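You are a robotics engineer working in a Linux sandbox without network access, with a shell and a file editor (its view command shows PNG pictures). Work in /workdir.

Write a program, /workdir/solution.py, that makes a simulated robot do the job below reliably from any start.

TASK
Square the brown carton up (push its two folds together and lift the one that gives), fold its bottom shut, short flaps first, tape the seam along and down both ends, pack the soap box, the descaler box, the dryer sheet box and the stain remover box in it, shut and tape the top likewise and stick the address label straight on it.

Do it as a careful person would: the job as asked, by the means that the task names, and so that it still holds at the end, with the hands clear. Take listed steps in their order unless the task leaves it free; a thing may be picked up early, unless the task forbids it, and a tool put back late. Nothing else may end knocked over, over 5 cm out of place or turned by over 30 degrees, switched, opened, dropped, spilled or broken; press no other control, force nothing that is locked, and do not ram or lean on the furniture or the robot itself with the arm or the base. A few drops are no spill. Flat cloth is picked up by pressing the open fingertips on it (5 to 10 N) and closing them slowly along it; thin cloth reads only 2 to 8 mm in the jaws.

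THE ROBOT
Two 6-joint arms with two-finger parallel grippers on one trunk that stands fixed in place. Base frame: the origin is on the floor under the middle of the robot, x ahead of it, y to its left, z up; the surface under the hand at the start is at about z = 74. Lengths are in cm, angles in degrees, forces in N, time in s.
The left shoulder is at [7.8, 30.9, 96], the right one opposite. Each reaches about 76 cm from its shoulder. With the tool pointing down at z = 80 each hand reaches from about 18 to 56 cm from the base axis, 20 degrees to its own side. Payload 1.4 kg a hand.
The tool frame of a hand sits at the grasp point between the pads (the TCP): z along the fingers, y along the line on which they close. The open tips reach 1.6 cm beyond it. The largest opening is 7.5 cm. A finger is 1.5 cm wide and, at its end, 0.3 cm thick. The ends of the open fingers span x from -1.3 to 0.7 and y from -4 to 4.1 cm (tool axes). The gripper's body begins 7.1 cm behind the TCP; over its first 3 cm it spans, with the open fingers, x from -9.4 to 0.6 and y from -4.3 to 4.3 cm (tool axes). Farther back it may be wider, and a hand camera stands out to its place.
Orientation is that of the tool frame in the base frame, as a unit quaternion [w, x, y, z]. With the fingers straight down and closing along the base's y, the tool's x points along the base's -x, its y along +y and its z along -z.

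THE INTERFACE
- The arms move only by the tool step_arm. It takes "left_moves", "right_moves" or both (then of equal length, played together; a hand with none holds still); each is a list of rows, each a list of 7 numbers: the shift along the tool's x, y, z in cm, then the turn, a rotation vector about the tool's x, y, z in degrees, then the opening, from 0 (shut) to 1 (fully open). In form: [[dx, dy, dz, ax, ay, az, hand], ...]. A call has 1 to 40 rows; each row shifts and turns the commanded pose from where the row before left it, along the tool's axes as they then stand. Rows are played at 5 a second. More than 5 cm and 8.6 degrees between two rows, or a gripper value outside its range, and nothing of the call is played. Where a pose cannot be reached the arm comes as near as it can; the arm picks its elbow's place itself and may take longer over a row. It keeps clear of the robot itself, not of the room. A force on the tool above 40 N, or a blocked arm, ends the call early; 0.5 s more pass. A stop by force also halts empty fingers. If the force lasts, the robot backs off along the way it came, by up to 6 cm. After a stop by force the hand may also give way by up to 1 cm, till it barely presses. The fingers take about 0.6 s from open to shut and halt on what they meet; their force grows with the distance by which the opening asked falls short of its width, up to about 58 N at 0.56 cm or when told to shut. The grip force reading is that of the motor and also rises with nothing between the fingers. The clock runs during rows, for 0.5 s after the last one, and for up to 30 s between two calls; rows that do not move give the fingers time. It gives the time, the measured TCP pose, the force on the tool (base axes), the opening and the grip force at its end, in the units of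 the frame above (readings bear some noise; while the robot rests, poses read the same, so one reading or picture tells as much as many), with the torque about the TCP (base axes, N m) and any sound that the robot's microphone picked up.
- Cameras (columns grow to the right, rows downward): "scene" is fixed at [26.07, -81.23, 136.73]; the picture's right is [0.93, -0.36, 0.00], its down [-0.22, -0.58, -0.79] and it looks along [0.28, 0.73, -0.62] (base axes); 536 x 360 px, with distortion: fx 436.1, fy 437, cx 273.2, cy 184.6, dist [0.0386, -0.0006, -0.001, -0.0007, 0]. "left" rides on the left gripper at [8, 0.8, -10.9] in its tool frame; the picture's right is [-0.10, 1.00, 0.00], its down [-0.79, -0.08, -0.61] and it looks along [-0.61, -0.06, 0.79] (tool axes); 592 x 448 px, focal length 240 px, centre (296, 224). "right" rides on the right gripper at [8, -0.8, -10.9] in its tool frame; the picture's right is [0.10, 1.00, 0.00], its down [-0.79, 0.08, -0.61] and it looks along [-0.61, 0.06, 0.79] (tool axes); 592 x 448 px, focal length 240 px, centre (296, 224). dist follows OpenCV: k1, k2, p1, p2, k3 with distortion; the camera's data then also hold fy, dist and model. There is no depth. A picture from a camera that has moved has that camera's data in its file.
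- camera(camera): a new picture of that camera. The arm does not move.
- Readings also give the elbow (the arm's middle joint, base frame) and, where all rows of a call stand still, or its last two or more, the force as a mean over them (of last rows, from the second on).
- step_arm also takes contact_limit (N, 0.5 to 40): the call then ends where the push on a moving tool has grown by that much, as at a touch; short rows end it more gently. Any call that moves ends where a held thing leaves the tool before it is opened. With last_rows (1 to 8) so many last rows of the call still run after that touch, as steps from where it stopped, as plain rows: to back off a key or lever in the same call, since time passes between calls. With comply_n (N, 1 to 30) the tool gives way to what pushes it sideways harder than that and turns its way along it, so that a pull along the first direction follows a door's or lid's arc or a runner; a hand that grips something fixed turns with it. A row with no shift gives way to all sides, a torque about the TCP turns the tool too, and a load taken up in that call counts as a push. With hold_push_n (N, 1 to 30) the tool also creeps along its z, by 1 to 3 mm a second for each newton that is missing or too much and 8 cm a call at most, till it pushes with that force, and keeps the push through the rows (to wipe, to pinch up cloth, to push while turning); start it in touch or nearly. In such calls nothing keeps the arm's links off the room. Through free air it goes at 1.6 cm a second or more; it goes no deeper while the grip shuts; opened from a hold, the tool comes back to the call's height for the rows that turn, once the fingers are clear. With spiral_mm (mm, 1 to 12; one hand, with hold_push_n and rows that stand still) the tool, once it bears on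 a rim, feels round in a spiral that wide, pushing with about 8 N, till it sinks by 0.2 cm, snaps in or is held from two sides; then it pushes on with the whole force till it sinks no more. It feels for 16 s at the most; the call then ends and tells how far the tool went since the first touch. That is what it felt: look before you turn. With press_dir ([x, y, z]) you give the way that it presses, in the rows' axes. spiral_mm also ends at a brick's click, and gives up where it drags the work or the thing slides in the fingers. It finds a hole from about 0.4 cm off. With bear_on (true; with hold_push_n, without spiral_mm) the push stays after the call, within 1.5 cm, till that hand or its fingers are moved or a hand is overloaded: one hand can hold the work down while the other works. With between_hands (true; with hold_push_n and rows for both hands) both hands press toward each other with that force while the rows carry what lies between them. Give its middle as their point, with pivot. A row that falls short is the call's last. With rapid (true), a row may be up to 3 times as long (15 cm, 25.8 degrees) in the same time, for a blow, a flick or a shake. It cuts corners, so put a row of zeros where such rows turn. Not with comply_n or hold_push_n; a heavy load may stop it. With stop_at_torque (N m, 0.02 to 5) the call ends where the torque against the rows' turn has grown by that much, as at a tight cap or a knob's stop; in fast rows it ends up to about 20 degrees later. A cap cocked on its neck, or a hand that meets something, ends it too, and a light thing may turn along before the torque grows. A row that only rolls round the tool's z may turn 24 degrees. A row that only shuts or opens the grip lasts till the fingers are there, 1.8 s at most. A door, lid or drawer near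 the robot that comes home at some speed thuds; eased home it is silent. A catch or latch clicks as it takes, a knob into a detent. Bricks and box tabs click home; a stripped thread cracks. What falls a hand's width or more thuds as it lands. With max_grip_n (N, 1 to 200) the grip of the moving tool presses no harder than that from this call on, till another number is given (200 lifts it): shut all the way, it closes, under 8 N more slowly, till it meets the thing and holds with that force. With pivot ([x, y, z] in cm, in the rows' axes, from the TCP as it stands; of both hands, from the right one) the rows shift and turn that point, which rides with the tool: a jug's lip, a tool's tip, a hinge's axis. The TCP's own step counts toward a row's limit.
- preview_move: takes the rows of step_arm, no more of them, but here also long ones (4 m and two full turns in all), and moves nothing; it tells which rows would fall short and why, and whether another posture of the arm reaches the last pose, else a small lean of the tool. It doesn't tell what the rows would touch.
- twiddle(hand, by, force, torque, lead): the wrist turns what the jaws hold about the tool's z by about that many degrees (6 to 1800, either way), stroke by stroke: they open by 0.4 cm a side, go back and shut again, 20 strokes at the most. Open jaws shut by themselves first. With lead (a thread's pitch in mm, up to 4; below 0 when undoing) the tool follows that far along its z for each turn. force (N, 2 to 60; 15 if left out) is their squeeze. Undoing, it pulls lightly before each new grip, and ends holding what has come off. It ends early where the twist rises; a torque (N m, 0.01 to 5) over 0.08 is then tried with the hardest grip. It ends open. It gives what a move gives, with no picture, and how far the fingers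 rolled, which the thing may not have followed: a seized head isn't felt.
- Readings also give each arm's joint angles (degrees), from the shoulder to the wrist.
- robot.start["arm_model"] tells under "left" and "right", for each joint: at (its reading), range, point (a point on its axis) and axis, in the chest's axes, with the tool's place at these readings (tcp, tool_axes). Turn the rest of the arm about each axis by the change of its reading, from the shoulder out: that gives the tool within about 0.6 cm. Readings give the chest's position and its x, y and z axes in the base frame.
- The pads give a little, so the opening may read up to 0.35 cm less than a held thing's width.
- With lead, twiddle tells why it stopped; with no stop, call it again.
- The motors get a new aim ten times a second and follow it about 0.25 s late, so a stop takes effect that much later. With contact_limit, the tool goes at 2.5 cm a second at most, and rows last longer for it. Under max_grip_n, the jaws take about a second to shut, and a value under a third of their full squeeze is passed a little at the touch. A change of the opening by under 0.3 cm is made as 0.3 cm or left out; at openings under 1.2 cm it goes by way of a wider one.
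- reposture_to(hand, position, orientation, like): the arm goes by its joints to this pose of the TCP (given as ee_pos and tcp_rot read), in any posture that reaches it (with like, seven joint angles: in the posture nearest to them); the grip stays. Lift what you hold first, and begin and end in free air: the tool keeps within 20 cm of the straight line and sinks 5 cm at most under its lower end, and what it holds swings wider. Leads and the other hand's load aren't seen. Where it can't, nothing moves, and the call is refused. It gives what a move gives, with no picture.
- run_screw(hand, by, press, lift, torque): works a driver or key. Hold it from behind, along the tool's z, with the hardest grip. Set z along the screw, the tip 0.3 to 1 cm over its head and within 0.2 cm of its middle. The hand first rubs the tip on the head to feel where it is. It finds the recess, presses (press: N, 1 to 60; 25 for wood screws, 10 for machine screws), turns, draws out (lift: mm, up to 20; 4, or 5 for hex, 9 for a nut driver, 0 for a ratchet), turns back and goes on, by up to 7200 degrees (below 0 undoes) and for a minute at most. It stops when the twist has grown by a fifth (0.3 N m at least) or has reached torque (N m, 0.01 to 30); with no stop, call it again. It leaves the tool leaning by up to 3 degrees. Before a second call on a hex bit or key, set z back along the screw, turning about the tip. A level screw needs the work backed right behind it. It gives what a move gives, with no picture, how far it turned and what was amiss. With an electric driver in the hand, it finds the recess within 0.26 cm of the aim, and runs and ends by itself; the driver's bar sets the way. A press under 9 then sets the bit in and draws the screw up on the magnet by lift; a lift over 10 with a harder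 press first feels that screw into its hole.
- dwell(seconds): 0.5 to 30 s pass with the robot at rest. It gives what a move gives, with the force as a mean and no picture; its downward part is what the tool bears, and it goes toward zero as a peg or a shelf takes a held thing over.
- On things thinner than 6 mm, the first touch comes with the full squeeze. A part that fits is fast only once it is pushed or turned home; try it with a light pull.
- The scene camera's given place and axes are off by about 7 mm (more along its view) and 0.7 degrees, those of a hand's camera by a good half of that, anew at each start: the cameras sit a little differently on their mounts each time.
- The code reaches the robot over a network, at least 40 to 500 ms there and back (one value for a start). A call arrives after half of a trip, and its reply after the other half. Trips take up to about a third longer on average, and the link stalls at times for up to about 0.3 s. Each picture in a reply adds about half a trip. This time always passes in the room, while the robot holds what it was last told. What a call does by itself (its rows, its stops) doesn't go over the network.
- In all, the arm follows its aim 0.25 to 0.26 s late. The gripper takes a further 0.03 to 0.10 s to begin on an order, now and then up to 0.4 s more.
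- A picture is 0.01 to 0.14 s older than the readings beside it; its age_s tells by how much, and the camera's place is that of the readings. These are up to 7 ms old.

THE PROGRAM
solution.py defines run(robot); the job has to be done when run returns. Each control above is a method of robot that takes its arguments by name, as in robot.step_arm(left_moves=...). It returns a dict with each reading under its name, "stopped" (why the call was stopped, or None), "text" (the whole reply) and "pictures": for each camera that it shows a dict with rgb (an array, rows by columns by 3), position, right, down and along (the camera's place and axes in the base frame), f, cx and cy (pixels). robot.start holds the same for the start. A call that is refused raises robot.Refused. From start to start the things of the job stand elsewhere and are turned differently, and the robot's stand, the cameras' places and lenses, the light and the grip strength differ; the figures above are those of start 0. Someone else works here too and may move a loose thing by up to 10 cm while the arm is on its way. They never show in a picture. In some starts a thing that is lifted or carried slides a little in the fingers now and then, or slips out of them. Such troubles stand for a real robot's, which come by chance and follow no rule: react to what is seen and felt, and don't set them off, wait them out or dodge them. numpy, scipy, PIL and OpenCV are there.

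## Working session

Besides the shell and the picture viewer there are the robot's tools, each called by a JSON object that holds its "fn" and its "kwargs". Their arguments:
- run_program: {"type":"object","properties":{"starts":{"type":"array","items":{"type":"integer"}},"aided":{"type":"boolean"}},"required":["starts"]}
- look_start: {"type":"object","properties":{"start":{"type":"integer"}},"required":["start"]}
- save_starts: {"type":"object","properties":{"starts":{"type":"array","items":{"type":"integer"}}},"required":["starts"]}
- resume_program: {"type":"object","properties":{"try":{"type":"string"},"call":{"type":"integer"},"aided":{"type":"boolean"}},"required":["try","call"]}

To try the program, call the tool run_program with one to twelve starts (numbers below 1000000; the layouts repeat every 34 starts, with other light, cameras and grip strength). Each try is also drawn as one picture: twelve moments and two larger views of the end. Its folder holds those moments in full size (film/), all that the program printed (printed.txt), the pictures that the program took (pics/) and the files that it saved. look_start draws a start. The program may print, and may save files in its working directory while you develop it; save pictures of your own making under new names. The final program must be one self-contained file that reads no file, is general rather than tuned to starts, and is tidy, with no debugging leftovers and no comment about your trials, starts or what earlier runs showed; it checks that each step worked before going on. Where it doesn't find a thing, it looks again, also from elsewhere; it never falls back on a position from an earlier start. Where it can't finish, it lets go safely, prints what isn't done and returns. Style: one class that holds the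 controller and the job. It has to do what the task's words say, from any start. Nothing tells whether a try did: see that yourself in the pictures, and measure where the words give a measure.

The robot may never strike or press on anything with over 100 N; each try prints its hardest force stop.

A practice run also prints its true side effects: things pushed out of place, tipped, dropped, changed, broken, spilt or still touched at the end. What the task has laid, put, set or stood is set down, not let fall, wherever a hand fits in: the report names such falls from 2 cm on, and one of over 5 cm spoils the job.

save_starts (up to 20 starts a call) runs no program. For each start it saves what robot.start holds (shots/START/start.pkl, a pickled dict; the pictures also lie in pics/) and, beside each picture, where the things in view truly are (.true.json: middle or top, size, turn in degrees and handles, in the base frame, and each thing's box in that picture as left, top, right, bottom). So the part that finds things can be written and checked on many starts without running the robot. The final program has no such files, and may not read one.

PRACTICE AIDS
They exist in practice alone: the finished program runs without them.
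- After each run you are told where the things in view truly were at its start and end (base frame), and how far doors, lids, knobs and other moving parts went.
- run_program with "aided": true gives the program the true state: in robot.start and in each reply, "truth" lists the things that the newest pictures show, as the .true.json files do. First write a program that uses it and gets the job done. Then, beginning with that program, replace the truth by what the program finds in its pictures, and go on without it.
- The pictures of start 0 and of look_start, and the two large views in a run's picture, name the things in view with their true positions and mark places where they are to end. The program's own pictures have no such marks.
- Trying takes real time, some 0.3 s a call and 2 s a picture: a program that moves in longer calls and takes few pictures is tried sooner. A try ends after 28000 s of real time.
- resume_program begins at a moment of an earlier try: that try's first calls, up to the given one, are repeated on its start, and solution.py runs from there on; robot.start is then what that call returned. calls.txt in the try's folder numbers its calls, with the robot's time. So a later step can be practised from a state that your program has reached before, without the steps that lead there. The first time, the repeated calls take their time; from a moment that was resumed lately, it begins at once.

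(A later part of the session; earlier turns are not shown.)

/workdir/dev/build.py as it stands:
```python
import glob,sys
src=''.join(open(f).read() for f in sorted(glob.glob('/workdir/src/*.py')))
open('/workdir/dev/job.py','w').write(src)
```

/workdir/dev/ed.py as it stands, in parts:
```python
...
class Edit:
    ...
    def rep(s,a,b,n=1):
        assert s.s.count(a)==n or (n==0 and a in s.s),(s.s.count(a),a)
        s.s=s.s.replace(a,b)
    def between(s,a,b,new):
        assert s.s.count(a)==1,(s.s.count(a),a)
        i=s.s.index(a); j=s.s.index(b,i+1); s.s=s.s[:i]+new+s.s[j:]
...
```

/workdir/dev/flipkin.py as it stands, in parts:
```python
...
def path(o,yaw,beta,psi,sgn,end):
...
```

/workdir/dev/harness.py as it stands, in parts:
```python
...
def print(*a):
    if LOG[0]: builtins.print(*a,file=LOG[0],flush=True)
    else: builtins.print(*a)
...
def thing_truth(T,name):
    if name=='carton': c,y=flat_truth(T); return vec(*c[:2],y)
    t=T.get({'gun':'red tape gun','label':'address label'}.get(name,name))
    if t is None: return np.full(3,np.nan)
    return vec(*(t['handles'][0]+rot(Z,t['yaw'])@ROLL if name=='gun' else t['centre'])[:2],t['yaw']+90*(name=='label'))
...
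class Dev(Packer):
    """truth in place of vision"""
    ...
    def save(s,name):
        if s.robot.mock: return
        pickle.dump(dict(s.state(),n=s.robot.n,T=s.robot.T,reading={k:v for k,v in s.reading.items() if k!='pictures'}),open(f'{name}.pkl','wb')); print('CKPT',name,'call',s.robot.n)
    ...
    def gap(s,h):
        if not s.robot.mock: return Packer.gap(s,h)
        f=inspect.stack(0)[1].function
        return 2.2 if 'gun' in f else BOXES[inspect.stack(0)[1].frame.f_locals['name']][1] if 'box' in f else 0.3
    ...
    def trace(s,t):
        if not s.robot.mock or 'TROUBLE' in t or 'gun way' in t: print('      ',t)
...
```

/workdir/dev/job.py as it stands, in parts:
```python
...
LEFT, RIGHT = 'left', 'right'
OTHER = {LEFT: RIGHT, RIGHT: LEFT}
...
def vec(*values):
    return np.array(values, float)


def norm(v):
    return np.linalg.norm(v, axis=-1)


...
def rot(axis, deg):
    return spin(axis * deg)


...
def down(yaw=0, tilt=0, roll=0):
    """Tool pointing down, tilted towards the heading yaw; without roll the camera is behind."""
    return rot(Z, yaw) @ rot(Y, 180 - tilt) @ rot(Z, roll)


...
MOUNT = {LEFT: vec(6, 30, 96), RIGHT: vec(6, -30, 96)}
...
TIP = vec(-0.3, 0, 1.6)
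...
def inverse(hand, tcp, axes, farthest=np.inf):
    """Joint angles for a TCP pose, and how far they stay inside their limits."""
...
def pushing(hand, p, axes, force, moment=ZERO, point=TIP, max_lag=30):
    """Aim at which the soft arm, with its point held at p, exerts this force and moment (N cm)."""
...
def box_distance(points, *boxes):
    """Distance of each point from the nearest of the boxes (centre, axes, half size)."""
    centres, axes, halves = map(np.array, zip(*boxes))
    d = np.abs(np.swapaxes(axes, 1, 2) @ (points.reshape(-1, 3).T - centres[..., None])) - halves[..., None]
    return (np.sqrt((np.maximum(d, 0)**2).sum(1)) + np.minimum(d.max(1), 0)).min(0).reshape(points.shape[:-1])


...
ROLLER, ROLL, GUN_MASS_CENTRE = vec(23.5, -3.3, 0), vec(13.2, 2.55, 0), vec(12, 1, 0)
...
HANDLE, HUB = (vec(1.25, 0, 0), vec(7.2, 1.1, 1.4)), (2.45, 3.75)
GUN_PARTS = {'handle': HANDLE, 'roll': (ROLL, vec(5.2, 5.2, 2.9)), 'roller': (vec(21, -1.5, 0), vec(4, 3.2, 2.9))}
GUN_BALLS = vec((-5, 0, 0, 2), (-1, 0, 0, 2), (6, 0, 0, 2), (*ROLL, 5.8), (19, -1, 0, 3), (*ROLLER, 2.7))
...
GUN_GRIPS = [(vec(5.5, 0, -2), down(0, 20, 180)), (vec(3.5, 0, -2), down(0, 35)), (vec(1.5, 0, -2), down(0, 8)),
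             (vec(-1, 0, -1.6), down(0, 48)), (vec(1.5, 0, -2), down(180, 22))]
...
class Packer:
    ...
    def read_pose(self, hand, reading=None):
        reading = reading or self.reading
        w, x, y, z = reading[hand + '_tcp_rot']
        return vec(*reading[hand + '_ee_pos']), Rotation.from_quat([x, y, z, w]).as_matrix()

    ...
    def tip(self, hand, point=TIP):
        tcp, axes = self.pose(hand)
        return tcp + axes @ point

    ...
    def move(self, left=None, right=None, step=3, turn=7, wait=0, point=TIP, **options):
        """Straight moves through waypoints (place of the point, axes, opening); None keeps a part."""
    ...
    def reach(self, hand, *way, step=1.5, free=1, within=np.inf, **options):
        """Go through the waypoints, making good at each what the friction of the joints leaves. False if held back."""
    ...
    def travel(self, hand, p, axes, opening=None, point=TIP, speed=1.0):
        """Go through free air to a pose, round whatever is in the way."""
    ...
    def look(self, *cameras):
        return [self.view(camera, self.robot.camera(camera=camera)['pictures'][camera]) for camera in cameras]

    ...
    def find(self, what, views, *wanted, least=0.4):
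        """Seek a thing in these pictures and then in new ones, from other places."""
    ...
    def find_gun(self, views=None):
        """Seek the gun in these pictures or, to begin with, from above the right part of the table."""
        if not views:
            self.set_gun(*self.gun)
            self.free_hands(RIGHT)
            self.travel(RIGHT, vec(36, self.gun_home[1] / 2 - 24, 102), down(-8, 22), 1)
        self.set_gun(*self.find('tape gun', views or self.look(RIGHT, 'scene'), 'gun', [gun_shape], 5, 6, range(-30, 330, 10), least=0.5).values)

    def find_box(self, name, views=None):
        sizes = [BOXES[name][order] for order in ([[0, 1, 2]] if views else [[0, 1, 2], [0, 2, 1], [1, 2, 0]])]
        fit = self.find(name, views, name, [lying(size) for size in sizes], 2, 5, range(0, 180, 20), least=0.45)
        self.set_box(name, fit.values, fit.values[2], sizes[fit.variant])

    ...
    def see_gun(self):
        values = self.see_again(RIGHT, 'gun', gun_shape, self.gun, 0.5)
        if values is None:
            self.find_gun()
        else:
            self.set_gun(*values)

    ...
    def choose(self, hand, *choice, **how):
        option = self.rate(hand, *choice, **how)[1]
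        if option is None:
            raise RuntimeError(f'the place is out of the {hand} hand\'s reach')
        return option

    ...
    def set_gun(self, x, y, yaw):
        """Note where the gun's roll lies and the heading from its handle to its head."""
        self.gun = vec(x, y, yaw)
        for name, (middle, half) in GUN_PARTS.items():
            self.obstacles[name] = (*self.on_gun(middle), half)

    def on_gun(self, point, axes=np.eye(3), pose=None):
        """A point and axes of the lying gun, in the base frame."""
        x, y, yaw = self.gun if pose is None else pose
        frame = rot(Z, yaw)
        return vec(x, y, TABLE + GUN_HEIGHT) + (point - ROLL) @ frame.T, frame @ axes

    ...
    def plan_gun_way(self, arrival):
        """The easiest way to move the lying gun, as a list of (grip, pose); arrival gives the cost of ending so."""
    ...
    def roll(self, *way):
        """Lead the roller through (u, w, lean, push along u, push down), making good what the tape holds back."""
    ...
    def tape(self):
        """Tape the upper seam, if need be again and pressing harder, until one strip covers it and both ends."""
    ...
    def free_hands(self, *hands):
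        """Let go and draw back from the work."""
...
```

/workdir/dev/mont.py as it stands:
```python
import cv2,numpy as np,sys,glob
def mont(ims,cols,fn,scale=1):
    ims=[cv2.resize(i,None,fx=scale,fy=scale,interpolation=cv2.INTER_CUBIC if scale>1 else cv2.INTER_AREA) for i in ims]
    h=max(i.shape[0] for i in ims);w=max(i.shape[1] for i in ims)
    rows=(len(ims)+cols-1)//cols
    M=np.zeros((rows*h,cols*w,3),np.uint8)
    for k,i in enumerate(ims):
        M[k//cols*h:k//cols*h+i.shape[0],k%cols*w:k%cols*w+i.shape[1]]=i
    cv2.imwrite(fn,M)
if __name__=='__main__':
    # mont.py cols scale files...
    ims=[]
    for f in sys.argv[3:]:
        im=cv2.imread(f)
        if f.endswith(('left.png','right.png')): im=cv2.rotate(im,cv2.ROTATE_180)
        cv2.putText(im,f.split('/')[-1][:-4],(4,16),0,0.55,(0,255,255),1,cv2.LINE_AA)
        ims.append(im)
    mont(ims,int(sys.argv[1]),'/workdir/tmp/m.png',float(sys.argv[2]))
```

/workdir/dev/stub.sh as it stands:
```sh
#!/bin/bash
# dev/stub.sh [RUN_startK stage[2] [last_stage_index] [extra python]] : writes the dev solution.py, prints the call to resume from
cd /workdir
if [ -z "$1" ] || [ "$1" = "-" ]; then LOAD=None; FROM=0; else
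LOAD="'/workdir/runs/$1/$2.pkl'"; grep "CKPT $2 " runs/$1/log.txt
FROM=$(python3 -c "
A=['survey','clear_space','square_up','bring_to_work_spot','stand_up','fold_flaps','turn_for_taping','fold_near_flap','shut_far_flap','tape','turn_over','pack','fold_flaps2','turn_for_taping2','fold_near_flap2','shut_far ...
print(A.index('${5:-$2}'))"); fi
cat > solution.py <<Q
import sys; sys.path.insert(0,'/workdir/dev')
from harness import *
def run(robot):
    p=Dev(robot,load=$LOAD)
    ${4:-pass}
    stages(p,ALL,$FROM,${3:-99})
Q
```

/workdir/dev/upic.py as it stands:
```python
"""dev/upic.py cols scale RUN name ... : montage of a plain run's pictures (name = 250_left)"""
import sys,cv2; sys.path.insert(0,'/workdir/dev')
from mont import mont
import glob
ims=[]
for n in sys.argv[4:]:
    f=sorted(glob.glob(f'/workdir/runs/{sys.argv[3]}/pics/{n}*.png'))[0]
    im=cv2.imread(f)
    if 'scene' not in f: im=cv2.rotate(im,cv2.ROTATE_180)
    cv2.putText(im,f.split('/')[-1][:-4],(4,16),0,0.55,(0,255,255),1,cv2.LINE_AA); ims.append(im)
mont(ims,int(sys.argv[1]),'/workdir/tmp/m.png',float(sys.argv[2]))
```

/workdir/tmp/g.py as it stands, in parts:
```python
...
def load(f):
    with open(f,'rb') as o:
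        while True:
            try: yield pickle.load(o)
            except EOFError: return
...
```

```bash
cd /workdir; cat > tmp/slips.py <<'E'
import pickle,sys,numpy as np
np.set_printoptions(precision=1,suppress=True)
for run,n0 in [('073_start3',137),('075_start1',199),('075_start3',156),('079_start1',505),('081_start11',232),('082_start19',545),('092_start350',198),('092_start353',553),('097_start350',198),('102_start425',193)]:
    f=open(f'runs/{run}/log.pkl','rb'); k=0
    print('==',run)
    while True:
        try: rec=pickle.load(f)
        except EOFError: break
        n,r=rec[0],rec[-1]
        if n>n0+1:
            for t in r.get('truth',[]):
                if 'gun' in t['name'] and k<1:
                    k+=1; print(n,{a:b for a,b in t.items() if a in('centre','yaw','tilt','handles','foot_top_z')})
            if k: break
E
python tmp/slips.py; for s in runs/106_start20* runs/113_start20*; do echo $s $(wc -l < $s/calls.txt) $(grep -c reposture $s/calls.txt) $(tail -1 $s/calls.txt); done
```

```text
== 073_start3
== 075_start1
201 {'centre': [74.1, -71.0, 76.7], 'yaw': 148.0, 'tilt': 174, 'foot_top_z': [72.1, 81.2], 'handles': [[81.1, -77.3, 75.8]]}
== 075_start3
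158 {'centre': [45.6, -52.1, 76.9], 'yaw': 66.0, 'tilt': 0, 'foot_top_z': [74.0, 79.8], 'handles': [[43.4, -61.3, 76.9]]}
== 079_start1
509 {'centre': [45.9, -46.5, 76.9], 'yaw': -131.0, 'tilt': 0, 'foot_top_z': [74.0, 79.8], 'handles': [[50.7, -38.4, 76.9]]}
== 081_start11
== 082_start19
548 {'centre': [51.2, -50.7, 76.9], 'yaw': -114.0, 'tilt': 0, 'foot_top_z': [74.0, 79.8], 'handles': [[53.4, -41.4, 76.9]]}
== 092_start350
215 {'centre': [47.5, -36.9, 76.9], 'yaw': -139.0, 'tilt': 0, 'foot_top_z': [74.0, 79.8], 'handles': [[53.4, -29.4, 76.9]]}
== 092_start353
556 {'centre': [46.3, -43.8, 76.9], 'yaw': -132.0, 'tilt': 0, 'foot_top_z': [74.0, 79.8], 'handles': [[51.3, -35.7, 76.9]]}
== 097_start350
201 {'centre': [50.8, -35.5, 76.9], 'yaw': -137.0, 'tilt': 0, 'foot_top_z': [74.0, 79.8], 'handles': [[56.4, -27.8, 76.9]]}
== 102_start425
212 {'centre': [67.6, -60.6, 78.1], 'yaw': 98.0, 'tilt': 90, 'foot_top_z': [64.3, 91.9], 'handles': [[68.7, -69.3, 74.3]]}
runs/106_start2000 592 0 592 1202.4 s step_arm
runs/106_start2001 615 0 615 1162.2 s step_arm
runs/106_start2002 594 0 594 1214.8 s step_arm
runs/106_start2003 582 0 582 1110.2 s step_arm
runs/106_start2004 613 4 613 1279.4 s step_arm
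runs/106_start2005 590 15 590 940.1 s camera
runs/106_start2006 612 2 612 1384.3 s step_arm
runs/106_start2007 669 28 669 1281.8 s step_arm
runs/106_start2008 637 2 637 1243.7 s step_arm
runs/106_start2009 724 2 724 1404.7 s step_arm
runs/106_start2010 681 2 681 1462.7 s step_arm
runs/106_start2011 599 0 599 1211.0 s step_arm
runs/113_start2012 578 0 578 1295.3 s step_arm
runs/113_start2013 617 0 617 1160.6 s step_arm
runs/113_start2014 656 0 656 1368.7 s step_arm
runs/113_start2015 627 2 627 1176.8 s camera
runs/113_start2016 673 4 673 1273.1 s step_arm
runs/113_start2017 644 0 644 1289.0 s step_arm
runs/113_start2018 730 4 730 1362.6 s step_arm
runs/113_start2019 611 0 611 1222.3 s step_arm
runs/113_start2020 603 0 603 1174.3 s step_arm
runs/113_start2021 774 2 774 1458.5 s step_arm
runs/113_start2022 632 4 632 1248.2 s step_arm
runs/113_start2023 609 0 609 1159.9 s step_arm
```

```bash
cd /workdir; python dev/build.py; dev/stub.sh - x 10; cat solution.py
```

```text
import sys; sys.path.insert(0,'/workdir/dev')
from harness import *
def run(robot):
    p=Dev(robot,load=None)
    pass
    stages(p,ALL,0,10)
```

{"fn": "run_program", "kwargs": {"starts": [2015], "aided": true}}

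```text
start 2015: the program ran to its end; ended at 534 s after 240 calls; force stops 0; side effects: none; picture: runs/115_start2015/film.png
truly, at the start (base frame, cm): brown carton middle [45.9, -12.0, 74.2], turned -68.0 degrees; soap box middle [47.8, 6.8, 75.6], turned 13.0 degrees; brown carton inside top [41.8, -13.7, 81.8], turned -68.0 degrees; descaler box middle [43.4, 22.3, 76.1], turned 71.0 degrees; dryer sheet box middle [51.6, 28.0, 75.8], turned 92.0 degrees; stain remover box middle [64.0, 2.1, 75.8], turned 178.0 degrees; address label middle [70.2, 17.1, 81.5], turned -79.0 degrees; brown carton left bottom flap middle [36.9, -12.5, 74.8], turned to 0.0 degrees (shut 90.0, open 0.0); brown carton front bottom flap middle [37.7, -15.4, 74.2], turned to 0.0 degrees (shut 90.0, open 0.0); brown carton left wall middle [44.7, -9.2, 74.8], turned to 2.0 degrees (shut 90.0, open 0.0); brown carton left top flap middle [52.6, -6.0, 74.8], turned to 0.0 degrees (shut 90.0, open 0.0); brown carton back bottom flap middle [43.4, -29.3, 75.1], turned to 0.0 degrees (shut 90.0, open 0.0); brown carton front top flap middle [54.1, -8.6, 74.2], turned to 0.0 degrees (shut 90.0, open 0.0); brown carton back wall middle [51.6, -25.9, 75.1], turned to 178.0 degrees (shut 90.0, open 0.0); brown carton right bottom flap middle [44.9, -31.9, 74.4], turned to -0.0 degrees (shut 90.0, open 0.0); brown carton back top flap middle [59.8, -22.5, 75.1], turned to 0.0 degrees (shut 90.0, open 0.0)
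truly, at the end (base frame, cm): brown carton middle [41.3, -24.4, 86.6], turned -45.0 degrees; soap box middle [50.1, 13.3, 75.6], turned 60.0 degrees; brown carton inside top [46.7, -19.0, 91.1], turned -45.0 degrees; descaler box middle [43.4, 22.3, 76.1], turned 71.0 degrees; dryer sheet box middle [51.6, 28.0, 75.8], turned 92.0 degrees; stain remover box middle [64.0, 2.1, 75.8], turned 178.0 degrees; address label middle [70.2, 17.1, 81.5], turned -79.0 degrees; brown carton front bottom flap middle [44.0, -21.7, 91.7], turned to 90.2 degrees (shut 90.0, open 0.0); brown carton left bottom flap middle [41.8, -14.0, 91.3], turned to 90.0 degrees (shut 90.0, open 0.0); brown carton right bottom flap middle [51.4, -23.8, 91.3], turned to 90.0 degrees (shut 90.0, open 0.0); brown carton left wall middle [39.0, -11.4, 86.6], turned to 90.7 degrees (shut 90.0, open 0.0); brown carton back bottom flap middle [49.3, -16.1, 91.7], turned to 90.3 degrees (shut 90.0, open 0.0); brown carton right wall middle [54.2, -26.4, 86.6], turned to 90.7 degrees (shut 90.0, open 0.0); brown carton front top flap middle [41.3, -24.4, 77.8], turned to 0.8 degrees (shut 90.0, open 0.0); brown carton back wall middle [52.0, -13.4, 86.6], turned to 89.3 degrees (shut 90.0, open 0.0); brown carton left top flap middle [39.1, -11.4, 78.2], turned to 1.0 degrees (shut 90.0, open 0.0)
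truly, parts that move: brown carton left bottom flap turns from 90 (shut) to 0 (open) degrees: 0 at the start, -0.2 to 125.3 on the way, 90 at the end; brown carton front bottom flap turns from 90 (shut) to 0 (open) degrees: 0 at the start, -1.1 to 90.3 on the way, 90.2 at the end; brown carton left wall turns from 90 (shut) to 0 (open) degrees: 2 at the start, 2 to 135 on the way, 90.7 at the end; brown carton left top flap turns from 90 (shut) to 0 (open) degrees: 0 at the start, 0 to 1.4 on the way, 1 at the end; brown carton back bottom flap turns from 90 (shut) to 0 (open) degrees: 0 at the start, -3.6 to 90.3 on the way, 90.3 at the end; brown carton front top flap turns from 90 (shut) to 0 (open) degrees: 0 at the start, -0.9 to 5.5 on the way, 0.8 at the end; brown carton back wall turns from 90 (shut) to 0 (open) degrees: 178 at the start, 45 to 178 on the way, 89.3 at the end; brown carton right bottom flap turns from 90 (shut) to 0 (open) degrees: -0 at the start, -0 to 118.1 on the way, 90 at the end
```

```bash
cd /workdir; cat > solution.py <<'E'
import sys; sys.path.insert(0,'/workdir/dev')
from harness import *
def run(robot):
    p=Dev(robot,load='/workdir/runs/115_start2015/tape.pkl')
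    p.robot.n=191
    p.command={h:(*p.read_pose(h),p.gap(h)/7.5) for h in OTHER}
    p.gun_moved=True
    seek=p.seek
    def spy(*a):
        f=seek(*a); print('  seek',f and (f.values,round(f.found,2),f.doubt),thing_truth(p.robot.T,'gun')); return f
    p.seek=spy
    try: p.find_gun()
    except RuntimeError as e: print(e)
    del p.seek
    print(p.robot.T['red tape gun']); print(p.gun,p.gun_home,p.obstacles['back'],p.spot,p.table_edge)
    p.save('found')
E
```

```text
(no output)
```

{"fn": "resume_program", "kwargs": {"try": "113_start2015", "call": 191, "aided": true}}

```text
start 2015: the program crashed; ended at 424 s after 2 calls; force stops 0; side effects: parcel back bottom is still touched; parcel front bottom is still touched; picture: runs/116_start2015/film.png
truly, at the start (base frame, cm): brown carton middle [45.9, -12.0, 74.2], turned -68.0 degrees; soap box middle [47.8, 6.8, 75.6], turned 13.0 degrees; brown carton inside top [41.8, -13.7, 81.8], turned -68.0 degrees; descaler box middle [43.4, 22.3, 76.1], turned 71.0 degrees; dryer sheet box middle [51.6, 28.0, 75.8], turned 92.0 degrees; stain remover box middle [64.0, 2.1, 75.8], turned 178.0 degrees; address label middle [70.2, 17.1, 81.5], turned -79.0 degrees; brown carton left bottom flap middle [36.9, -12.5, 74.8], turned to 0.0 degrees (shut 90.0, open 0.0); brown carton front bottom flap middle [37.7, -15.4, 74.2], turned to 0.0 degrees (shut 90.0, open 0.0); brown carton left wall middle [44.7, -9.2, 74.8], turned to 2.0 degrees (shut 90.0, open 0.0); brown carton left top flap middle [52.6, -6.0, 74.8], turned to 0.0 degrees (shut 90.0, open 0.0); brown carton back bottom flap middle [43.4, -29.3, 75.1], turned to 0.0 degrees (shut 90.0, open 0.0); brown carton front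 top flap middle [54.1, -8.6, 74.2], turned to 0.0 degrees (shut 90.0, open 0.0); brown carton back wall middle [51.6, -25.9, 75.1], turned to 178.0 degrees (shut 90.0, open 0.0); brown carton right bottom flap middle [44.9, -31.9, 74.4], turned to -0.0 degrees (shut 90.0, open 0.0); brown carton back top flap middle [59.8, -22.5, 75.1], turned to 0.0 degrees (shut 90.0, open 0.0)
truly, at the end (base frame, cm): brown carton middle [39.9, -24.0, 86.6], turned -48.0 degrees; soap box middle [49.9, 13.5, 75.6], turned 30.0 degrees; brown carton inside top [45.6, -18.9, 91.1], turned -48.0 degrees; descaler box middle [43.4, 22.3, 76.1], turned 71.0 degrees; dryer sheet box middle [51.6, 28.0, 75.8], turned 92.0 degrees; stain remover box middle [64.0, 2.1, 75.8], turned 178.0 degrees; address label middle [70.2, 17.1, 81.5], turned -79.0 degrees; brown carton left bottom flap middle [41.0, -13.7, 91.4], turned to 89.0 degrees (shut 90.0, open 0.0); brown carton front bottom flap middle [42.6, -21.5, 92.5], turned to 77.9 degrees (shut 90.0, open 0.0); brown carton back bottom flap middle [48.5, -16.1, 92.5], turned to 77.3 degrees (shut 90.0, open 0.0); brown carton left wall middle [38.5, -10.8, 86.6], turned to 90.4 degrees (shut 90.0, open 0.0); brown carton back wall middle [51.3, -13.7, 86.6], turned to 89.6 degrees (shut 90.0, open 0.0); brown carton right bottom flap middle [50.1, -24.0, 91.4], turned to 89.0 degrees (shut 90.0, open 0.0); brown carton left top flap middle [38.5, -10.9, 78.2], turned to 1.0 degrees (shut 90.0, open 0.0); brown carton right wall middle [52.7, -26.8, 86.6], turned to 90.4 degrees (shut 90.0, open 0.0); brown carton front top flap middle [39.9, -23.9, 77.8], turned to 1.6 degrees (shut 90.0, open 0.0)
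truly, parts that move: brown carton left bottom flap turns from 90 (shut) to 0 (open) degrees: 0 at the start, 0 to 90 on the way, 89 at the end; brown carton front bottom flap turns from 90 (shut) to 0 (open) degrees: 0 at the start, 0 to 90.3 on the way, 77.9 at the end; brown carton left wall turns from 90 (shut) to 0 (open) degrees: 2 at the start, 2 to 90.8 on the way, 90.4 at the end; brown carton left top flap turns from 90 (shut) to 0 (open) degrees: 0 at the start, 0 to 1 on the way, 1 at the end; brown carton back bottom flap turns from 90 (shut) to 0 (open) degrees: 0 at the start, 0 to 89.1 on the way, 77.3 at the end; brown carton front top flap turns from 90 (shut) to 0 (open) degrees: 0 at the start, 0 to 3.6 on the way, 1.6 at the end; brown carton back wall turns from 90 (shut) to 0 (open) degrees: 178 at the start, 89.2 to 178 on the way, 89.6 at the end; brown carton right bottom flap turns from 90 (shut) to 0 (open) degrees: -0 at the start, -0 to 90 on the way, 89 at the end
Traceback (most recent call last):
  File "solution.py", line 12, in run
    try: p.find_gun()
         ~~~~~~~~~~^^
  File "/workdir/dev/job.py", line 779, in find_gun
    self.set_gun(*self.find('tape gun', views or self.look(RIGHT, 'scene'), 'gun', [gun_shape], 5, 6, range(-30, 330, 10), least=0.5).values)
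                                                 ~~~~~~~~~^^^^^^^^^^^^^^^^
  File "/workdir/dev/harness.py", line 200, in look
    return [None]*len(c) if s.robot.mock else Packer.look(s,*c)
                                              ~~~~~~~~~~~^^^^^^
  File "/workdir/dev/job.py", line 709, in look
    return [self.view(camera, self.robot.camera(camera=camera)['pictures'][camera]) for camera in cameras]
                              ~~~~~~~~~~~~~~~~~^^^^^^^^^^^^^^^
  File "/workdir/dev/harness.py", line 75, in camera
    with open('shots.pkl','ab') as o: pickle.dump(dict(n=s.n,camera=camera,where=s.where(),T=s.T,state=s.p.state(),reading={k:v for k,v in s.p.reading.items() if k not in('pictures','truth')},pic=r['pictures'][camera]),o)
                                      ~~~~~~~~~~~^^^^^^^^^^^^^^^^^^^^^^^^^^^^^^^^^^^^^^^^^^^^^^^^^^^^^^^^^^^^^^^^^^^^^^^^^^^^^^^^^^^^^^^^^^^^^^^^^^^^^^^^^^^^^^^^^^^^^^^^^^^^^^^^^^^^^^^^^^^^^^^^^^^^^^^^^^^^^^^^^^^^^^^^^^^^
AttributeError: Can't get local object 'run.<locals>.spy'
```

```bash
cd /workdir; cat >> dev/harness.py <<'E'
def _seek(s,views,colour,*a):
    f=Packer.seek(s,views,colour,*a)
    if colour=='gun' and not s.robot.mock: print('   seek gun',f and (f.values,round(float(f.found),2),f.doubt),'true',thing_truth(s.robot.T,'gun'))
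    return f
Dev.seek=_seek
E
cat > solution.py <<'E'
import sys; sys.path.insert(0,'/workdir/dev')
from harness import *
def run(robot):
    p=Dev(robot,load='/workdir/runs/115_start2015/tape.pkl')
    p.robot.n=191
    p.command={h:(*p.read_pose(h),p.gap(h)/7.5) for h in OTHER}
    p.gun_moved=True
    try: p.find_gun()
    except RuntimeError as e: print(e)
    print(p.robot.T['red tape gun']); print(p.gun,p.gun_home,p.obstacles['back'],p.spot,p.table_edge)
    p.save('found')
E
```

```text
(no output)
```

{"fn": "resume_program", "kwargs": {"try": "113_start2015", "call": 191, "aided": true}}

```text
start 2015: the program ran to its end; ended at 425 s after 3 calls; force stops 0; side effects: parcel back bottom is still touched; parcel front bottom is still touched; picture: runs/117_start2015/film.png
truly, at the start (base frame, cm): brown carton middle [45.9, -12.0, 74.2], turned -68.0 degrees; soap box middle [47.8, 6.8, 75.6], turned 13.0 degrees; brown carton inside top [41.8, -13.7, 81.8], turned -68.0 degrees; descaler box middle [43.4, 22.3, 76.1], turned 71.0 degrees; dryer sheet box middle [51.6, 28.0, 75.8], turned 92.0 degrees; stain remover box middle [64.0, 2.1, 75.8], turned 178.0 degrees; address label middle [70.2, 17.1, 81.5], turned -79.0 degrees; brown carton left bottom flap middle [36.9, -12.5, 74.8], turned to 0.0 degrees (shut 90.0, open 0.0); brown carton front bottom flap middle [37.7, -15.4, 74.2], turned to 0.0 degrees (shut 90.0, open 0.0); brown carton left wall middle [44.7, -9.2, 74.8], turned to 2.0 degrees (shut 90.0, open 0.0); brown carton left top flap middle [52.6, -6.0, 74.8], turned to 0.0 degrees (shut 90.0, open 0.0); brown carton back bottom flap middle [43.4, -29.3, 75.1], turned to 0.0 degrees (shut 90.0, open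 0.0); brown carton front top flap middle [54.1, -8.6, 74.2], turned to 0.0 degrees (shut 90.0, open 0.0); brown carton back wall middle [51.6, -25.9, 75.1], turned to 178.0 degrees (shut 90.0, open 0.0); brown carton right bottom flap middle [44.9, -31.9, 74.4], turned to -0.0 degrees (shut 90.0, open 0.0); brown carton back top flap middle [59.8, -22.5, 75.1], turned to 0.0 degrees (shut 90.0, open 0.0)
truly, at the end (base frame, cm): brown carton middle [39.9, -24.0, 86.6], turned -48.0 degrees; soap box middle [49.9, 13.5, 75.6], turned 30.0 degrees; brown carton inside top [45.6, -18.9, 91.1], turned -48.0 degrees; descaler box middle [43.4, 22.3, 76.1], turned 71.0 degrees; dryer sheet box middle [51.6, 28.0, 75.8], turned 92.0 degrees; stain remover box middle [64.0, 2.1, 75.8], turned 178.0 degrees; address label middle [70.2, 17.1, 81.5], turned -79.0 degrees; brown carton left bottom flap middle [41.0, -13.7, 91.4], turned to 89.0 degrees (shut 90.0, open 0.0); brown carton front bottom flap middle [42.6, -21.5, 92.5], turned to 77.8 degrees (shut 90.0, open 0.0); brown carton back bottom flap middle [48.5, -16.1, 92.6], turned to 77.3 degrees (shut 90.0, open 0.0); brown carton left wall middle [38.5, -10.8, 86.6], turned to 90.4 degrees (shut 90.0, open 0.0); brown carton back wall middle [51.3, -13.7, 86.6], turned to 89.6 degrees (shut 90.0, open 0.0); brown carton right bottom flap middle [50.1, -24.0, 91.4], turned to 89.0 degrees (shut 90.0, open 0.0); brown carton left top flap middle [38.5, -10.9, 78.2], turned to 1.0 degrees (shut 90.0, open 0.0); brown carton right wall middle [52.7, -26.8, 86.6], turned to 90.4 degrees (shut 90.0, open 0.0); brown carton front top flap middle [39.9, -23.9, 77.8], turned to 1.6 degrees (shut 90.0, open 0.0)
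truly, parts that move: brown carton left bottom flap turns from 90 (shut) to 0 (open) degrees: 0 at the start, 0 to 90 on the way, 89 at the end; brown carton front bottom flap turns from 90 (shut) to 0 (open) degrees: 0 at the start, 0 to 90.3 on the way, 77.8 at the end; brown carton left wall turns from 90 (shut) to 0 (open) degrees: 2 at the start, 2 to 90.8 on the way, 90.4 at the end; brown carton left top flap turns from 90 (shut) to 0 (open) degrees: 0 at the start, 0 to 1 on the way, 1 at the end; brown carton back bottom flap turns from 90 (shut) to 0 (open) degrees: 0 at the start, 0 to 89.1 on the way, 77.3 at the end; brown carton front top flap turns from 90 (shut) to 0 (open) degrees: 0 at the start, 0 to 3.6 on the way, 1.6 at the end; brown carton back wall turns from 90 (shut) to 0 (open) degrees: 178 at the start, 89.2 to 178 on the way, 89.6 at the end; brown carton right bottom flap turns from 90 (shut) to 0 (open) degrees: -0 at the start, -0 to 90 on the way, 89 at the end
```

```bash
cd /workdir; cut -c1-330 runs/117_start2015/log.txt
```

```text
#192 travel:643/find_gun:778 R[ 38.6 -44.4 104.1] e3.2 F2 g7.50 C[ 45.6 -18.8  86.6] y132 uz0 w-90 sk-0 bB77 fB78 {'heard': 'thud'}
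   seek gun (array([ 74.8, -48. , 117.6]), 0.74, array([0.3, 0.3, 1.2])) true [ 60.5 -37.6 -65. ]
{'name': 'red tape gun', 'centre': [55.3, -31.5, 105.1], 'size': [30.7, 12.5, 5.8], 'yaw': -65.0, 'tilt': 83, 'foot_top_z': [88.3, 121.8], 'handles': [[52.6, -26.7, 112.8]], 'n': 168}
[ 74.8 -48.  117.6] [ 63.8 -39.9  23.3] (array([99.,  0., 74.]), array([[1., 0., 0.],
       [0., 1., 0.],
       [0., 0., 1.]]), array([ 20., 100.,  27.])) (np.float64(45.0), np.float64(-20.3707946788343)) 35.0
CKPT found call 194
```

```bash
cd /workdir; ls runs/117_start2015/pics; python - <<'E'
import cv2,glob,numpy as np
ims=[]
for r in ('116','117','114'):
  for f in sorted(glob.glob(f'runs/{r}_start2015/pics/*.png'))[-2:]:
    im=cv2.imread(f)
    if 'scene' not in f: im=cv2.rotate(im,cv2.ROTATE_180)
    im=cv2.resize(im,(520,380)); cv2.putText(im,r+f.split('/')[-1],(4,16),0,0.55,(0,255,255),1); ims.append(im)
cv2.imwrite('tmp/m.png',np.vstack([np.hstack(ims[0::2]),np.hstack(ims[1::2])]))
E
```

```text
233_right.json
233_right.png
234_scene.json
234_scene.pngTraceback (most recent call last):
  File "<stdin>", line 8, in <module>
    return _nx.concatenate(arrs, 0, dtype=dtype, casting=casting)
           ~~~~~~~~~~~~~~~^^^^^^^^^^^^^^^^^^^^^^^^^^^^^^^^^^^^^^^
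ValueError: all the input array dimensions except for the concatenation axis must match exactly, but along dimension 1, the array at index 0 has size 1560 and the array at index 1 has size 1040
```

View /workdir/tmp/m.png

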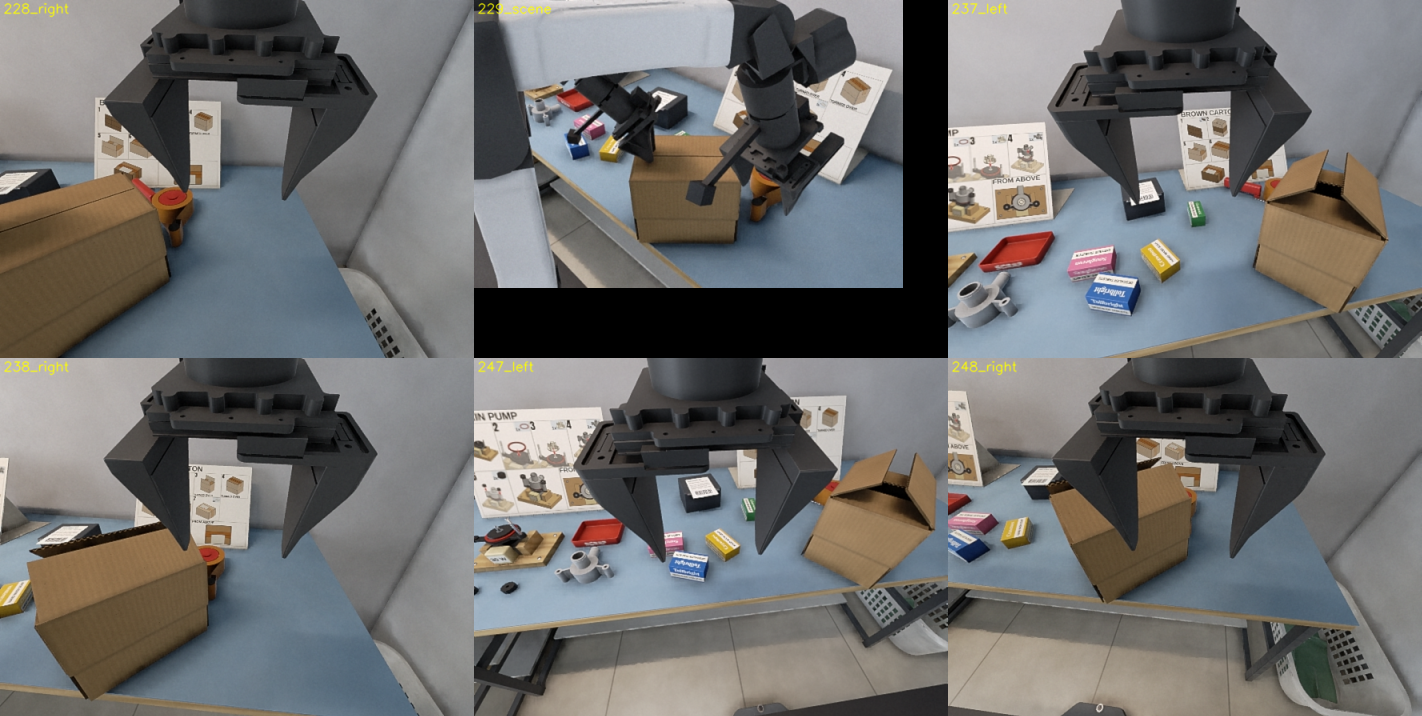

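```bash
cd /workdir; python dev/upic.py 2 1 117_start2015 233_r 234_s; ls runs/116_start2015/pics runs/114_start2015/pics
```

```text
runs/114_start2015/pics:
230_scene.json
230_scene.png
231_right.json
231_right.png

runs/116_start2015/pics:
233_right.json
233_right.png
```

View /workdir/tmp/m.png

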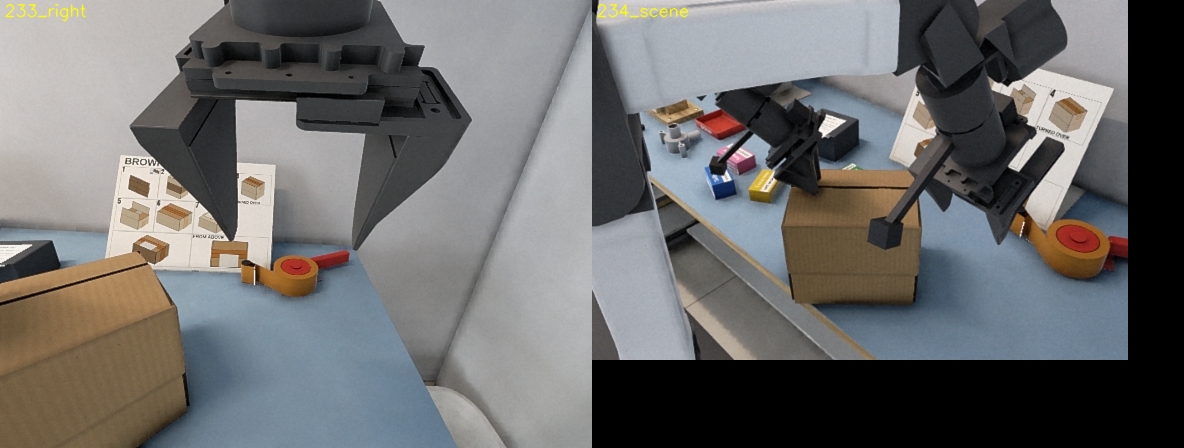

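```bash
cd /workdir; python dev/upic.py 2 1 114_start2015 230_s 231_r; cat runs/114_start2015/calls.txt | tail -5
```

```text
188 412.9 s step_arm
189 418.6 s step_arm
190 421.4 s dwell
191 421.8 s camera
192 422.3 s camera
```

View /workdir/tmp/m.png

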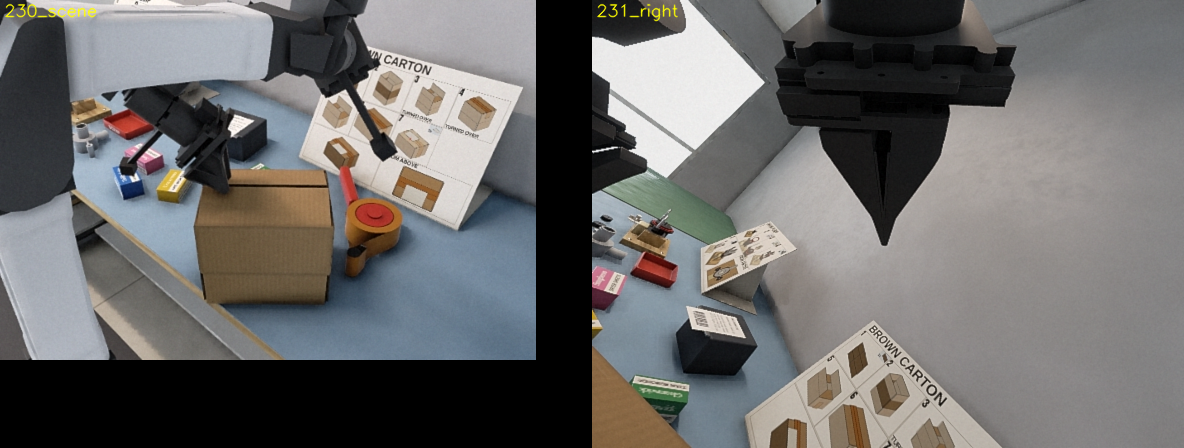

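```bash
cd /workdir; export OMP_NUM_THREADS=1 OPENBLAS_NUM_THREADS=1; python - <<'E'
import sys; sys.path.insert(0,'dev')
from job import *
np.set_printoptions(precision=1,suppress=True)
# farthest hub for each tilt / yaw offset
for tilt in (20,35,50,60,68):
    row=[]
    for yaw in (0,20,40,60,80):
        best=0
        for x in np.arange(45,90,0.5):
            ax=down(yaw,tilt); q,m=inverse(RIGHT,vec(x,-30,79.4)-ax@TIP,ax)
            if m>5: best=x
        row.append(best)
    print(tilt,row)
E
cat dev/ed.py; grep -n "^[A-Z_, ]* = " src/d_vision.py src/e_job.py
```

```text
20 [np.float64(63.0), np.float64(62.5), np.float64(62.0), np.float64(60.5), np.float64(58.5)]
35 [np.float64(69.5), np.float64(69.0), np.float64(67.0), np.float64(63.5), np.float64(59.0)]
50 [np.float64(76.0), np.float64(74.5), np.float64(71.5), np.float64(66.0), np.float64(59.0)]
60 [np.float64(79.0), np.float64(78.0), np.float64(74.5), np.float64(68.0), np.float64(58.0)]
68 [np.float64(81.0), np.float64(79.5), np.float64(76.0), np.float64(69.0), np.float64(56.0)]
"""tiny edit helper: with Edit('e_job') as e: e.rep(a,b); e.between(a,b,new)"""
class Edit:
    def __init__(s,name): s.f=name if '/' in name else f'/workdir/src/{name}.py'; s.s=open(s.f).read()
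    def __enter__(s): return s
    def rep(s,a,b,n=1):
        assert s.s.count(a)==n or (n==0 and a in s.s),(s.s.count(a),a)
        s.s=s.s.replace(a,b)
    def between(s,a,b,new):
        assert s.s.count(a)==1,(s.s.count(a),a)
        i=s.s.index(a); j=s.s.index(b,i+1); s.s=s.s[:i]+new+s.s[j:]
    def __exit__(s,t,*a):
        if t is None:
            open(s.f,'w').write(s.s); exec(open('/workdir/dev/build.py').read(),{})
```

```bash
cd /workdir; python - <<'E'
import sys; sys.path.insert(0,'/workdir/dev')
from ed import Edit
with Edit('e_job') as e:
    e.rep('''        balls, others = self.on_gun(GUN_BALLS[:, :3], pose=pose)[0], [box for name, box in self.obstacles.items() if name not in GUN_PARTS]
        room, past_carton = ((box_distance(balls, *boxes) - GUN_BALLS[:, 3]).min() for boxes in (others, [self.obstacles['carton']]))
''','''        room, past_carton = self.gun_room(pose), self.gun_room(pose, ['carton'])
''')
    e.rep('''    def gun_trouble(self, grip, pose):
''','''    def gun_room(self, pose, names=None):
        """Distance of the lying gun from these things, or from all others."""
        boxes = [self.obstacles[name] for name in names or self.obstacles if name not in GUN_PARTS]
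        return (box_distance(self.on_gun(GUN_BALLS[:, :3], pose=pose)[0], *boxes) - GUN_BALLS[:, 3]).min()

    def gun_trouble(self, grip, pose):
''')
    e.rep('''    def table_round(self, place, radius):
''','''    def handle_trouble(self, pose):
        return min(99, *[self.gun_trouble(grip, pose) for grip in range(len(GUN_GRIPS))])

    def table_round(self, place, radius):
''')
    e.rep('''            trouble = min(99, *[self.gun_trouble(grip, self.gun) for grip in range(len(GUN_GRIPS))])
''','')
    e.rep('return trouble + nearness + 0.5 * norm(step * vec(1, 1, 0.1))','return self.handle_trouble(self.gun) + nearness + 0.5 * norm(step * vec(1, 1, 0.1))')
    e.rep('''as a list of (grip, pose); arrival gives the cost of ending so."""''','''as a list of (grip, pose), if there is any; arrival gives the cost of ending so."""''')
    e.rep('''        raise RuntimeError('the tape gun is out of reach')
''','''        return None
''')
    e.rep('''    def bring_gun(self, arrival):
''','''    def rake_gun(self):
        """Draw the gun to where its handle is easier to reach, with the fingertips behind the knob on its roll."""
        def on_hub(yaw, ahead, rise=0):
            return self.on_gun(ROLL)[0] + rot(Z, yaw) @ vec(ahead, 0, HUB[0] + rise)

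        def cost(yaw, length):
            poses = [self.gun - t * length * rot(Z, yaw) @ X for t in (0, 0.3, 0.6, 1)]
            rooms = [min(2, self.gun_room(pose)) for pose in poses]
            far = norm(self.on_gun(HANDLE[0], pose=poses[-1])[0] - MOUNT[RIGHT])
            return self.handle_trouble(poses[-1]) + 2 * far + 40 * (rooms[0] - min(rooms)) + 200 * (1 - self.table_round(poses[-1], 7))

        def poses(option):
            yaw, length, tilt = option
            return [(on_hub(yaw, ahead, rise), down(yaw, tilt), RAKE) for ahead, rise in ((3, 0), (0, 6), (1 - length, 0))]

        costs = {stroke: cost(*stroke) for stroke in product(range(-90, 91, 15), (6, 11, 17))}
        yaw, length, tilt = self.choose(RIGHT, [(cost + 0.2 * tilt, (*stroke, tilt)) for stroke, cost in costs.items() for tilt in (15, 30, 45, 58)],
                                        poses, GUN_PARTS)
        self.trace(f'rake {yaw} {length} {tilt} cost {costs[yaw, length]:.0f} from {self.gun}')
        expected, tool = self.gun, down(yaw, tilt)
        self.travel(RIGHT, on_hub(yaw, 0, 6), tool, 1)
        self.see_gun()
        if norm((self.gun - expected)[:2]) < 3:
            self.reach(RIGHT, (on_hub(yaw, 3, 2), tool, RAKE))
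            self.move(right=[pushing(RIGHT, on_hub(yaw, ahead), tool, rot(Z, yaw) @ vec(-pull, 0, -push))
                             for ahead, pull, push in ((3, 0, 0), (3, 0, 6), (1, 5, 6), (1 - length, 5, 6))], step=1, wait=1)
            self.move(right=[(self.tip(RIGHT) + rise * Z, tool) for rise in (0, 6)], step=1.5)
            self.gun = self.gun - length * rot(Z, yaw) @ X
            self.find_gun()

    def bring_gun(self, arrival):
''')
    e.rep('''            way = self.plan_gun_way(arrival)
''','''            way = self.plan_gun_way(arrival)
            if way is None:
                self.rake_gun()
                continue
''')
with Edit('b_things') as e:
    e.rep('''GUN_STEP = vec(3.5, 3.5, 20)
''','''GUN_STEP = vec(3.5, 3.5, 20)
RAKE = 0.2  # an opening that the knob on its roll cannot pass
''')
with Edit('d_vision') as e:
    e.between('''    def find_gun(self, views=None):''','''    def find_box(''','''    def find_gun(self, views=None):
        """Seek the gun in these pictures or, to begin with, from above the right part of the table and from where the carton hides less."""
        if not views:
            self.set_gun(*self.gun)
            self.free_hands(RIGHT)
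            views = []
            for x, z, yaw, tilt in ((50, 104, 15, 35), (36, 102, -8, 22)):
                self.travel(RIGHT, vec(x, self.gun_home[1] / 2 - 24, z), down(yaw, tilt), 1)
                views += self.look(RIGHT, 'scene')
        self.set_gun(*self.find('tape gun', views, 'gun', [gun_shape], 5, 6, range(-30, 330, 10), least=0.5).values)

''')
E
cat > solution.py <<'E'
import sys; sys.path.insert(0,'/workdir/dev')
from harness import *
def run(robot):
    p=Dev(robot,load='/workdir/runs/115_start2015/tape.pkl')
    p.robot.n=193
    p.command={h:(*p.read_pose(h),p.gap(h)/7.5) for h in OTHER}
    p.gun_moved=True
    p.find_gun()
    p.save('found')
    p.rake_gun()
    p.save('raked')
E
python - <<'E'
import sys; sys.path.insert(0,'/workdir/dev')
from job import *
for y in (-44,-50,-57):
    ax=down(15,35); print(inverse(RIGHT,vec(50,y,104)-ax@TIP,ax))
E
```

```text
(array([-23.08682026,  24.09730864,  61.98900135,  65.05377462,
       -20.72073799, -32.7001799 ]), np.float64(22.94622537580271))
(array([-30.44587809,  33.71595489,  46.79007813,  73.33122725,
       -24.12468565, -39.76051214]), np.float64(14.6687727514377))
(array([-37.81863638,  52.71143332,  13.76078511,  90.59147763,
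       -27.19263307, -47.20053986]), np.float64(-17.975529995142573))
```

{"fn": "resume_program", "kwargs": {"try": "113_start2015", "call": 193, "aided": true}}

```text
start 2015: the program crashed; ended at 433 s after 6 calls; force stops 0; side effects: parcel back bottom is still touched; parcel front bottom is still touched; picture: runs/118_start2015/film.png
truly, at the start (base frame, cm): brown carton middle [45.9, -12.0, 74.2], turned -68.0 degrees; soap box middle [47.8, 6.8, 75.6], turned 13.0 degrees; brown carton inside top [41.8, -13.7, 81.8], turned -68.0 degrees; descaler box middle [43.4, 22.3, 76.1], turned 71.0 degrees; dryer sheet box middle [51.6, 28.0, 75.8], turned 92.0 degrees; stain remover box middle [64.0, 2.1, 75.8], turned 178.0 degrees; address label middle [70.2, 17.1, 81.5], turned -79.0 degrees; brown carton left bottom flap middle [36.9, -12.5, 74.8], turned to 0.0 degrees (shut 90.0, open 0.0); brown carton front bottom flap middle [37.7, -15.4, 74.2], turned to 0.0 degrees (shut 90.0, open 0.0); brown carton left wall middle [44.7, -9.2, 74.8], turned to 2.0 degrees (shut 90.0, open 0.0); brown carton left top flap middle [52.6, -6.0, 74.8], turned to 0.0 degrees (shut 90.0, open 0.0); brown carton back bottom flap middle [43.4, -29.3, 75.1], turned to 0.0 degrees (shut 90.0, open 0.0); brown carton front top flap middle [54.1, -8.6, 74.2], turned to 0.0 degrees (shut 90.0, open 0.0); brown carton back wall middle [51.6, -25.9, 75.1], turned to 178.0 degrees (shut 90.0, open 0.0); brown carton right bottom flap middle [44.9, -31.9, 74.4], turned to -0.0 degrees (shut 90.0, open 0.0); brown carton back top flap middle [59.8, -22.5, 75.1], turned to 0.0 degrees (shut 90.0, open 0.0)
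truly, at the end (base frame, cm): brown carton middle [40.1, -24.3, 86.6], turned -48.0 degrees; soap box middle [49.9, 13.5, 75.6], turned 30.0 degrees; brown carton inside top [45.8, -19.1, 91.1], turned -48.0 degrees; descaler box middle [43.4, 22.3, 76.1], turned 71.0 degrees; dryer sheet box middle [51.6, 28.0, 75.8], turned 92.0 degrees; stain remover box middle [64.0, 2.1, 75.8], turned 178.0 degrees; address label middle [70.2, 17.1, 81.5], turned -79.0 degrees; brown carton left bottom flap middle [41.2, -13.9, 91.3], turned to 90.0 degrees (shut 90.0, open 0.0); brown carton left wall middle [38.6, -11.1, 86.6], turned to 90.8 degrees (shut 90.0, open 0.0); brown carton front bottom flap middle [43.0, -21.7, 91.7], turned to 90.3 degrees (shut 90.0, open 0.0); brown carton back bottom flap middle [48.6, -16.4, 91.7], turned to 89.5 degrees (shut 90.0, open 0.0); brown carton back wall middle [51.4, -13.8, 86.6], turned to 89.2 degrees (shut 90.0, open 0.0); brown carton right bottom flap middle [50.3, -24.2, 91.3], turned to 90.0 degrees (shut 90.0, open 0.0); brown carton left top flap middle [38.7, -11.2, 78.2], turned to 1.0 degrees (shut 90.0, open 0.0); brown carton front top flap middle [40.2, -24.2, 77.8], turned to 2.0 degrees (shut 90.0, open 0.0); brown carton right wall middle [52.9, -27.0, 86.6], turned to 90.8 degrees (shut 90.0, open 0.0)
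truly, parts that move: brown carton left bottom flap turns from 90 (shut) to 0 (open) degrees: 0 at the start, 0 to 90 on the way, 90 at the end; brown carton front bottom flap turns from 90 (shut) to 0 (open) degrees: 0 at the start, 0 to 90.3 on the way, 90.3 at the end; brown carton left wall turns from 90 (shut) to 0 (open) degrees: 2 at the start, 2 to 90.8 on the way, 90.8 at the end; brown carton left top flap turns from 90 (shut) to 0 (open) degrees: 0 at the start, 0 to 1 on the way, 1 at the end; brown carton back bottom flap turns from 90 (shut) to 0 (open) degrees: 0 at the start, 0 to 89.5 on the way, 89.5 at the end; brown carton front top flap turns from 90 (shut) to 0 (open) degrees: 0 at the start, 0 to 3.6 on the way, 2 at the end; brown carton back wall turns from 90 (shut) to 0 (open) degrees: 178 at the start, 89.2 to 178 on the way, 89.2 at the end; brown carton right bottom flap turns from 90 (shut) to 0 (open) degrees: -0 at the start, -0 to 90 on the way, 90 at the end
Traceback (most recent call last):
  File "solution.py", line 10, in run
    p.rake_gun()
    ~~~~~~~~~~^^
  File "/workdir/dev/job.py", line 1665, in rake_gun
    yaw, length, tilt = self.choose(RIGHT, [(cost + 0.2 * tilt, (*stroke, tilt)) for stroke, cost in costs.items() for tilt in (15, 30, 45, 58)],
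                        ~~~~~~~~~~~^^^^^^^^^^^^^^^^^^^^^^^^^^^^^^^^^^^^^^^^^^^^^^^^^^^^^^^^^^^^^^^^^^^^^^^^^^^^^^^^^^^^^^^^^^^^^^^^^^^^^^^^^^^^^^
  File "/workdir/dev/job.py", line 1065, in choose
    raise RuntimeError(f'the place is out of the {hand} hand\'s reach')
RuntimeError: the place is out of the right hand's reach
```

```bash
cd /workdir; cut -c1-250 runs/118_start2015/log.txt; ls runs/118_start2015/pics | grep png
```

```text
#194 travel:644/find_gun:781 R[ 49.8 -44.3 103.9] e0.4 F6 g7.50 C[ 45.7 -19.1  86.6] y132 uz0 w-90 sk-1  
#197 travel:644/find_gun:781 R[ 36.  -43.9 102.1] e0.1 F2 g7.50 C[ 45.7 -19.1  86.6] y132 uz-0 w-90 sk-1  
   seek gun (array([ 73.4, -59.6,  71.5]), 0.86, array([0.3, 0.3, 0.8])) true [ 75.  -57.9  71. ]
CKPT found call 199
   chose choose rake_gun right cost inf base []
235_right.png
236_scene.png
238_right.png
239_scene.png
```

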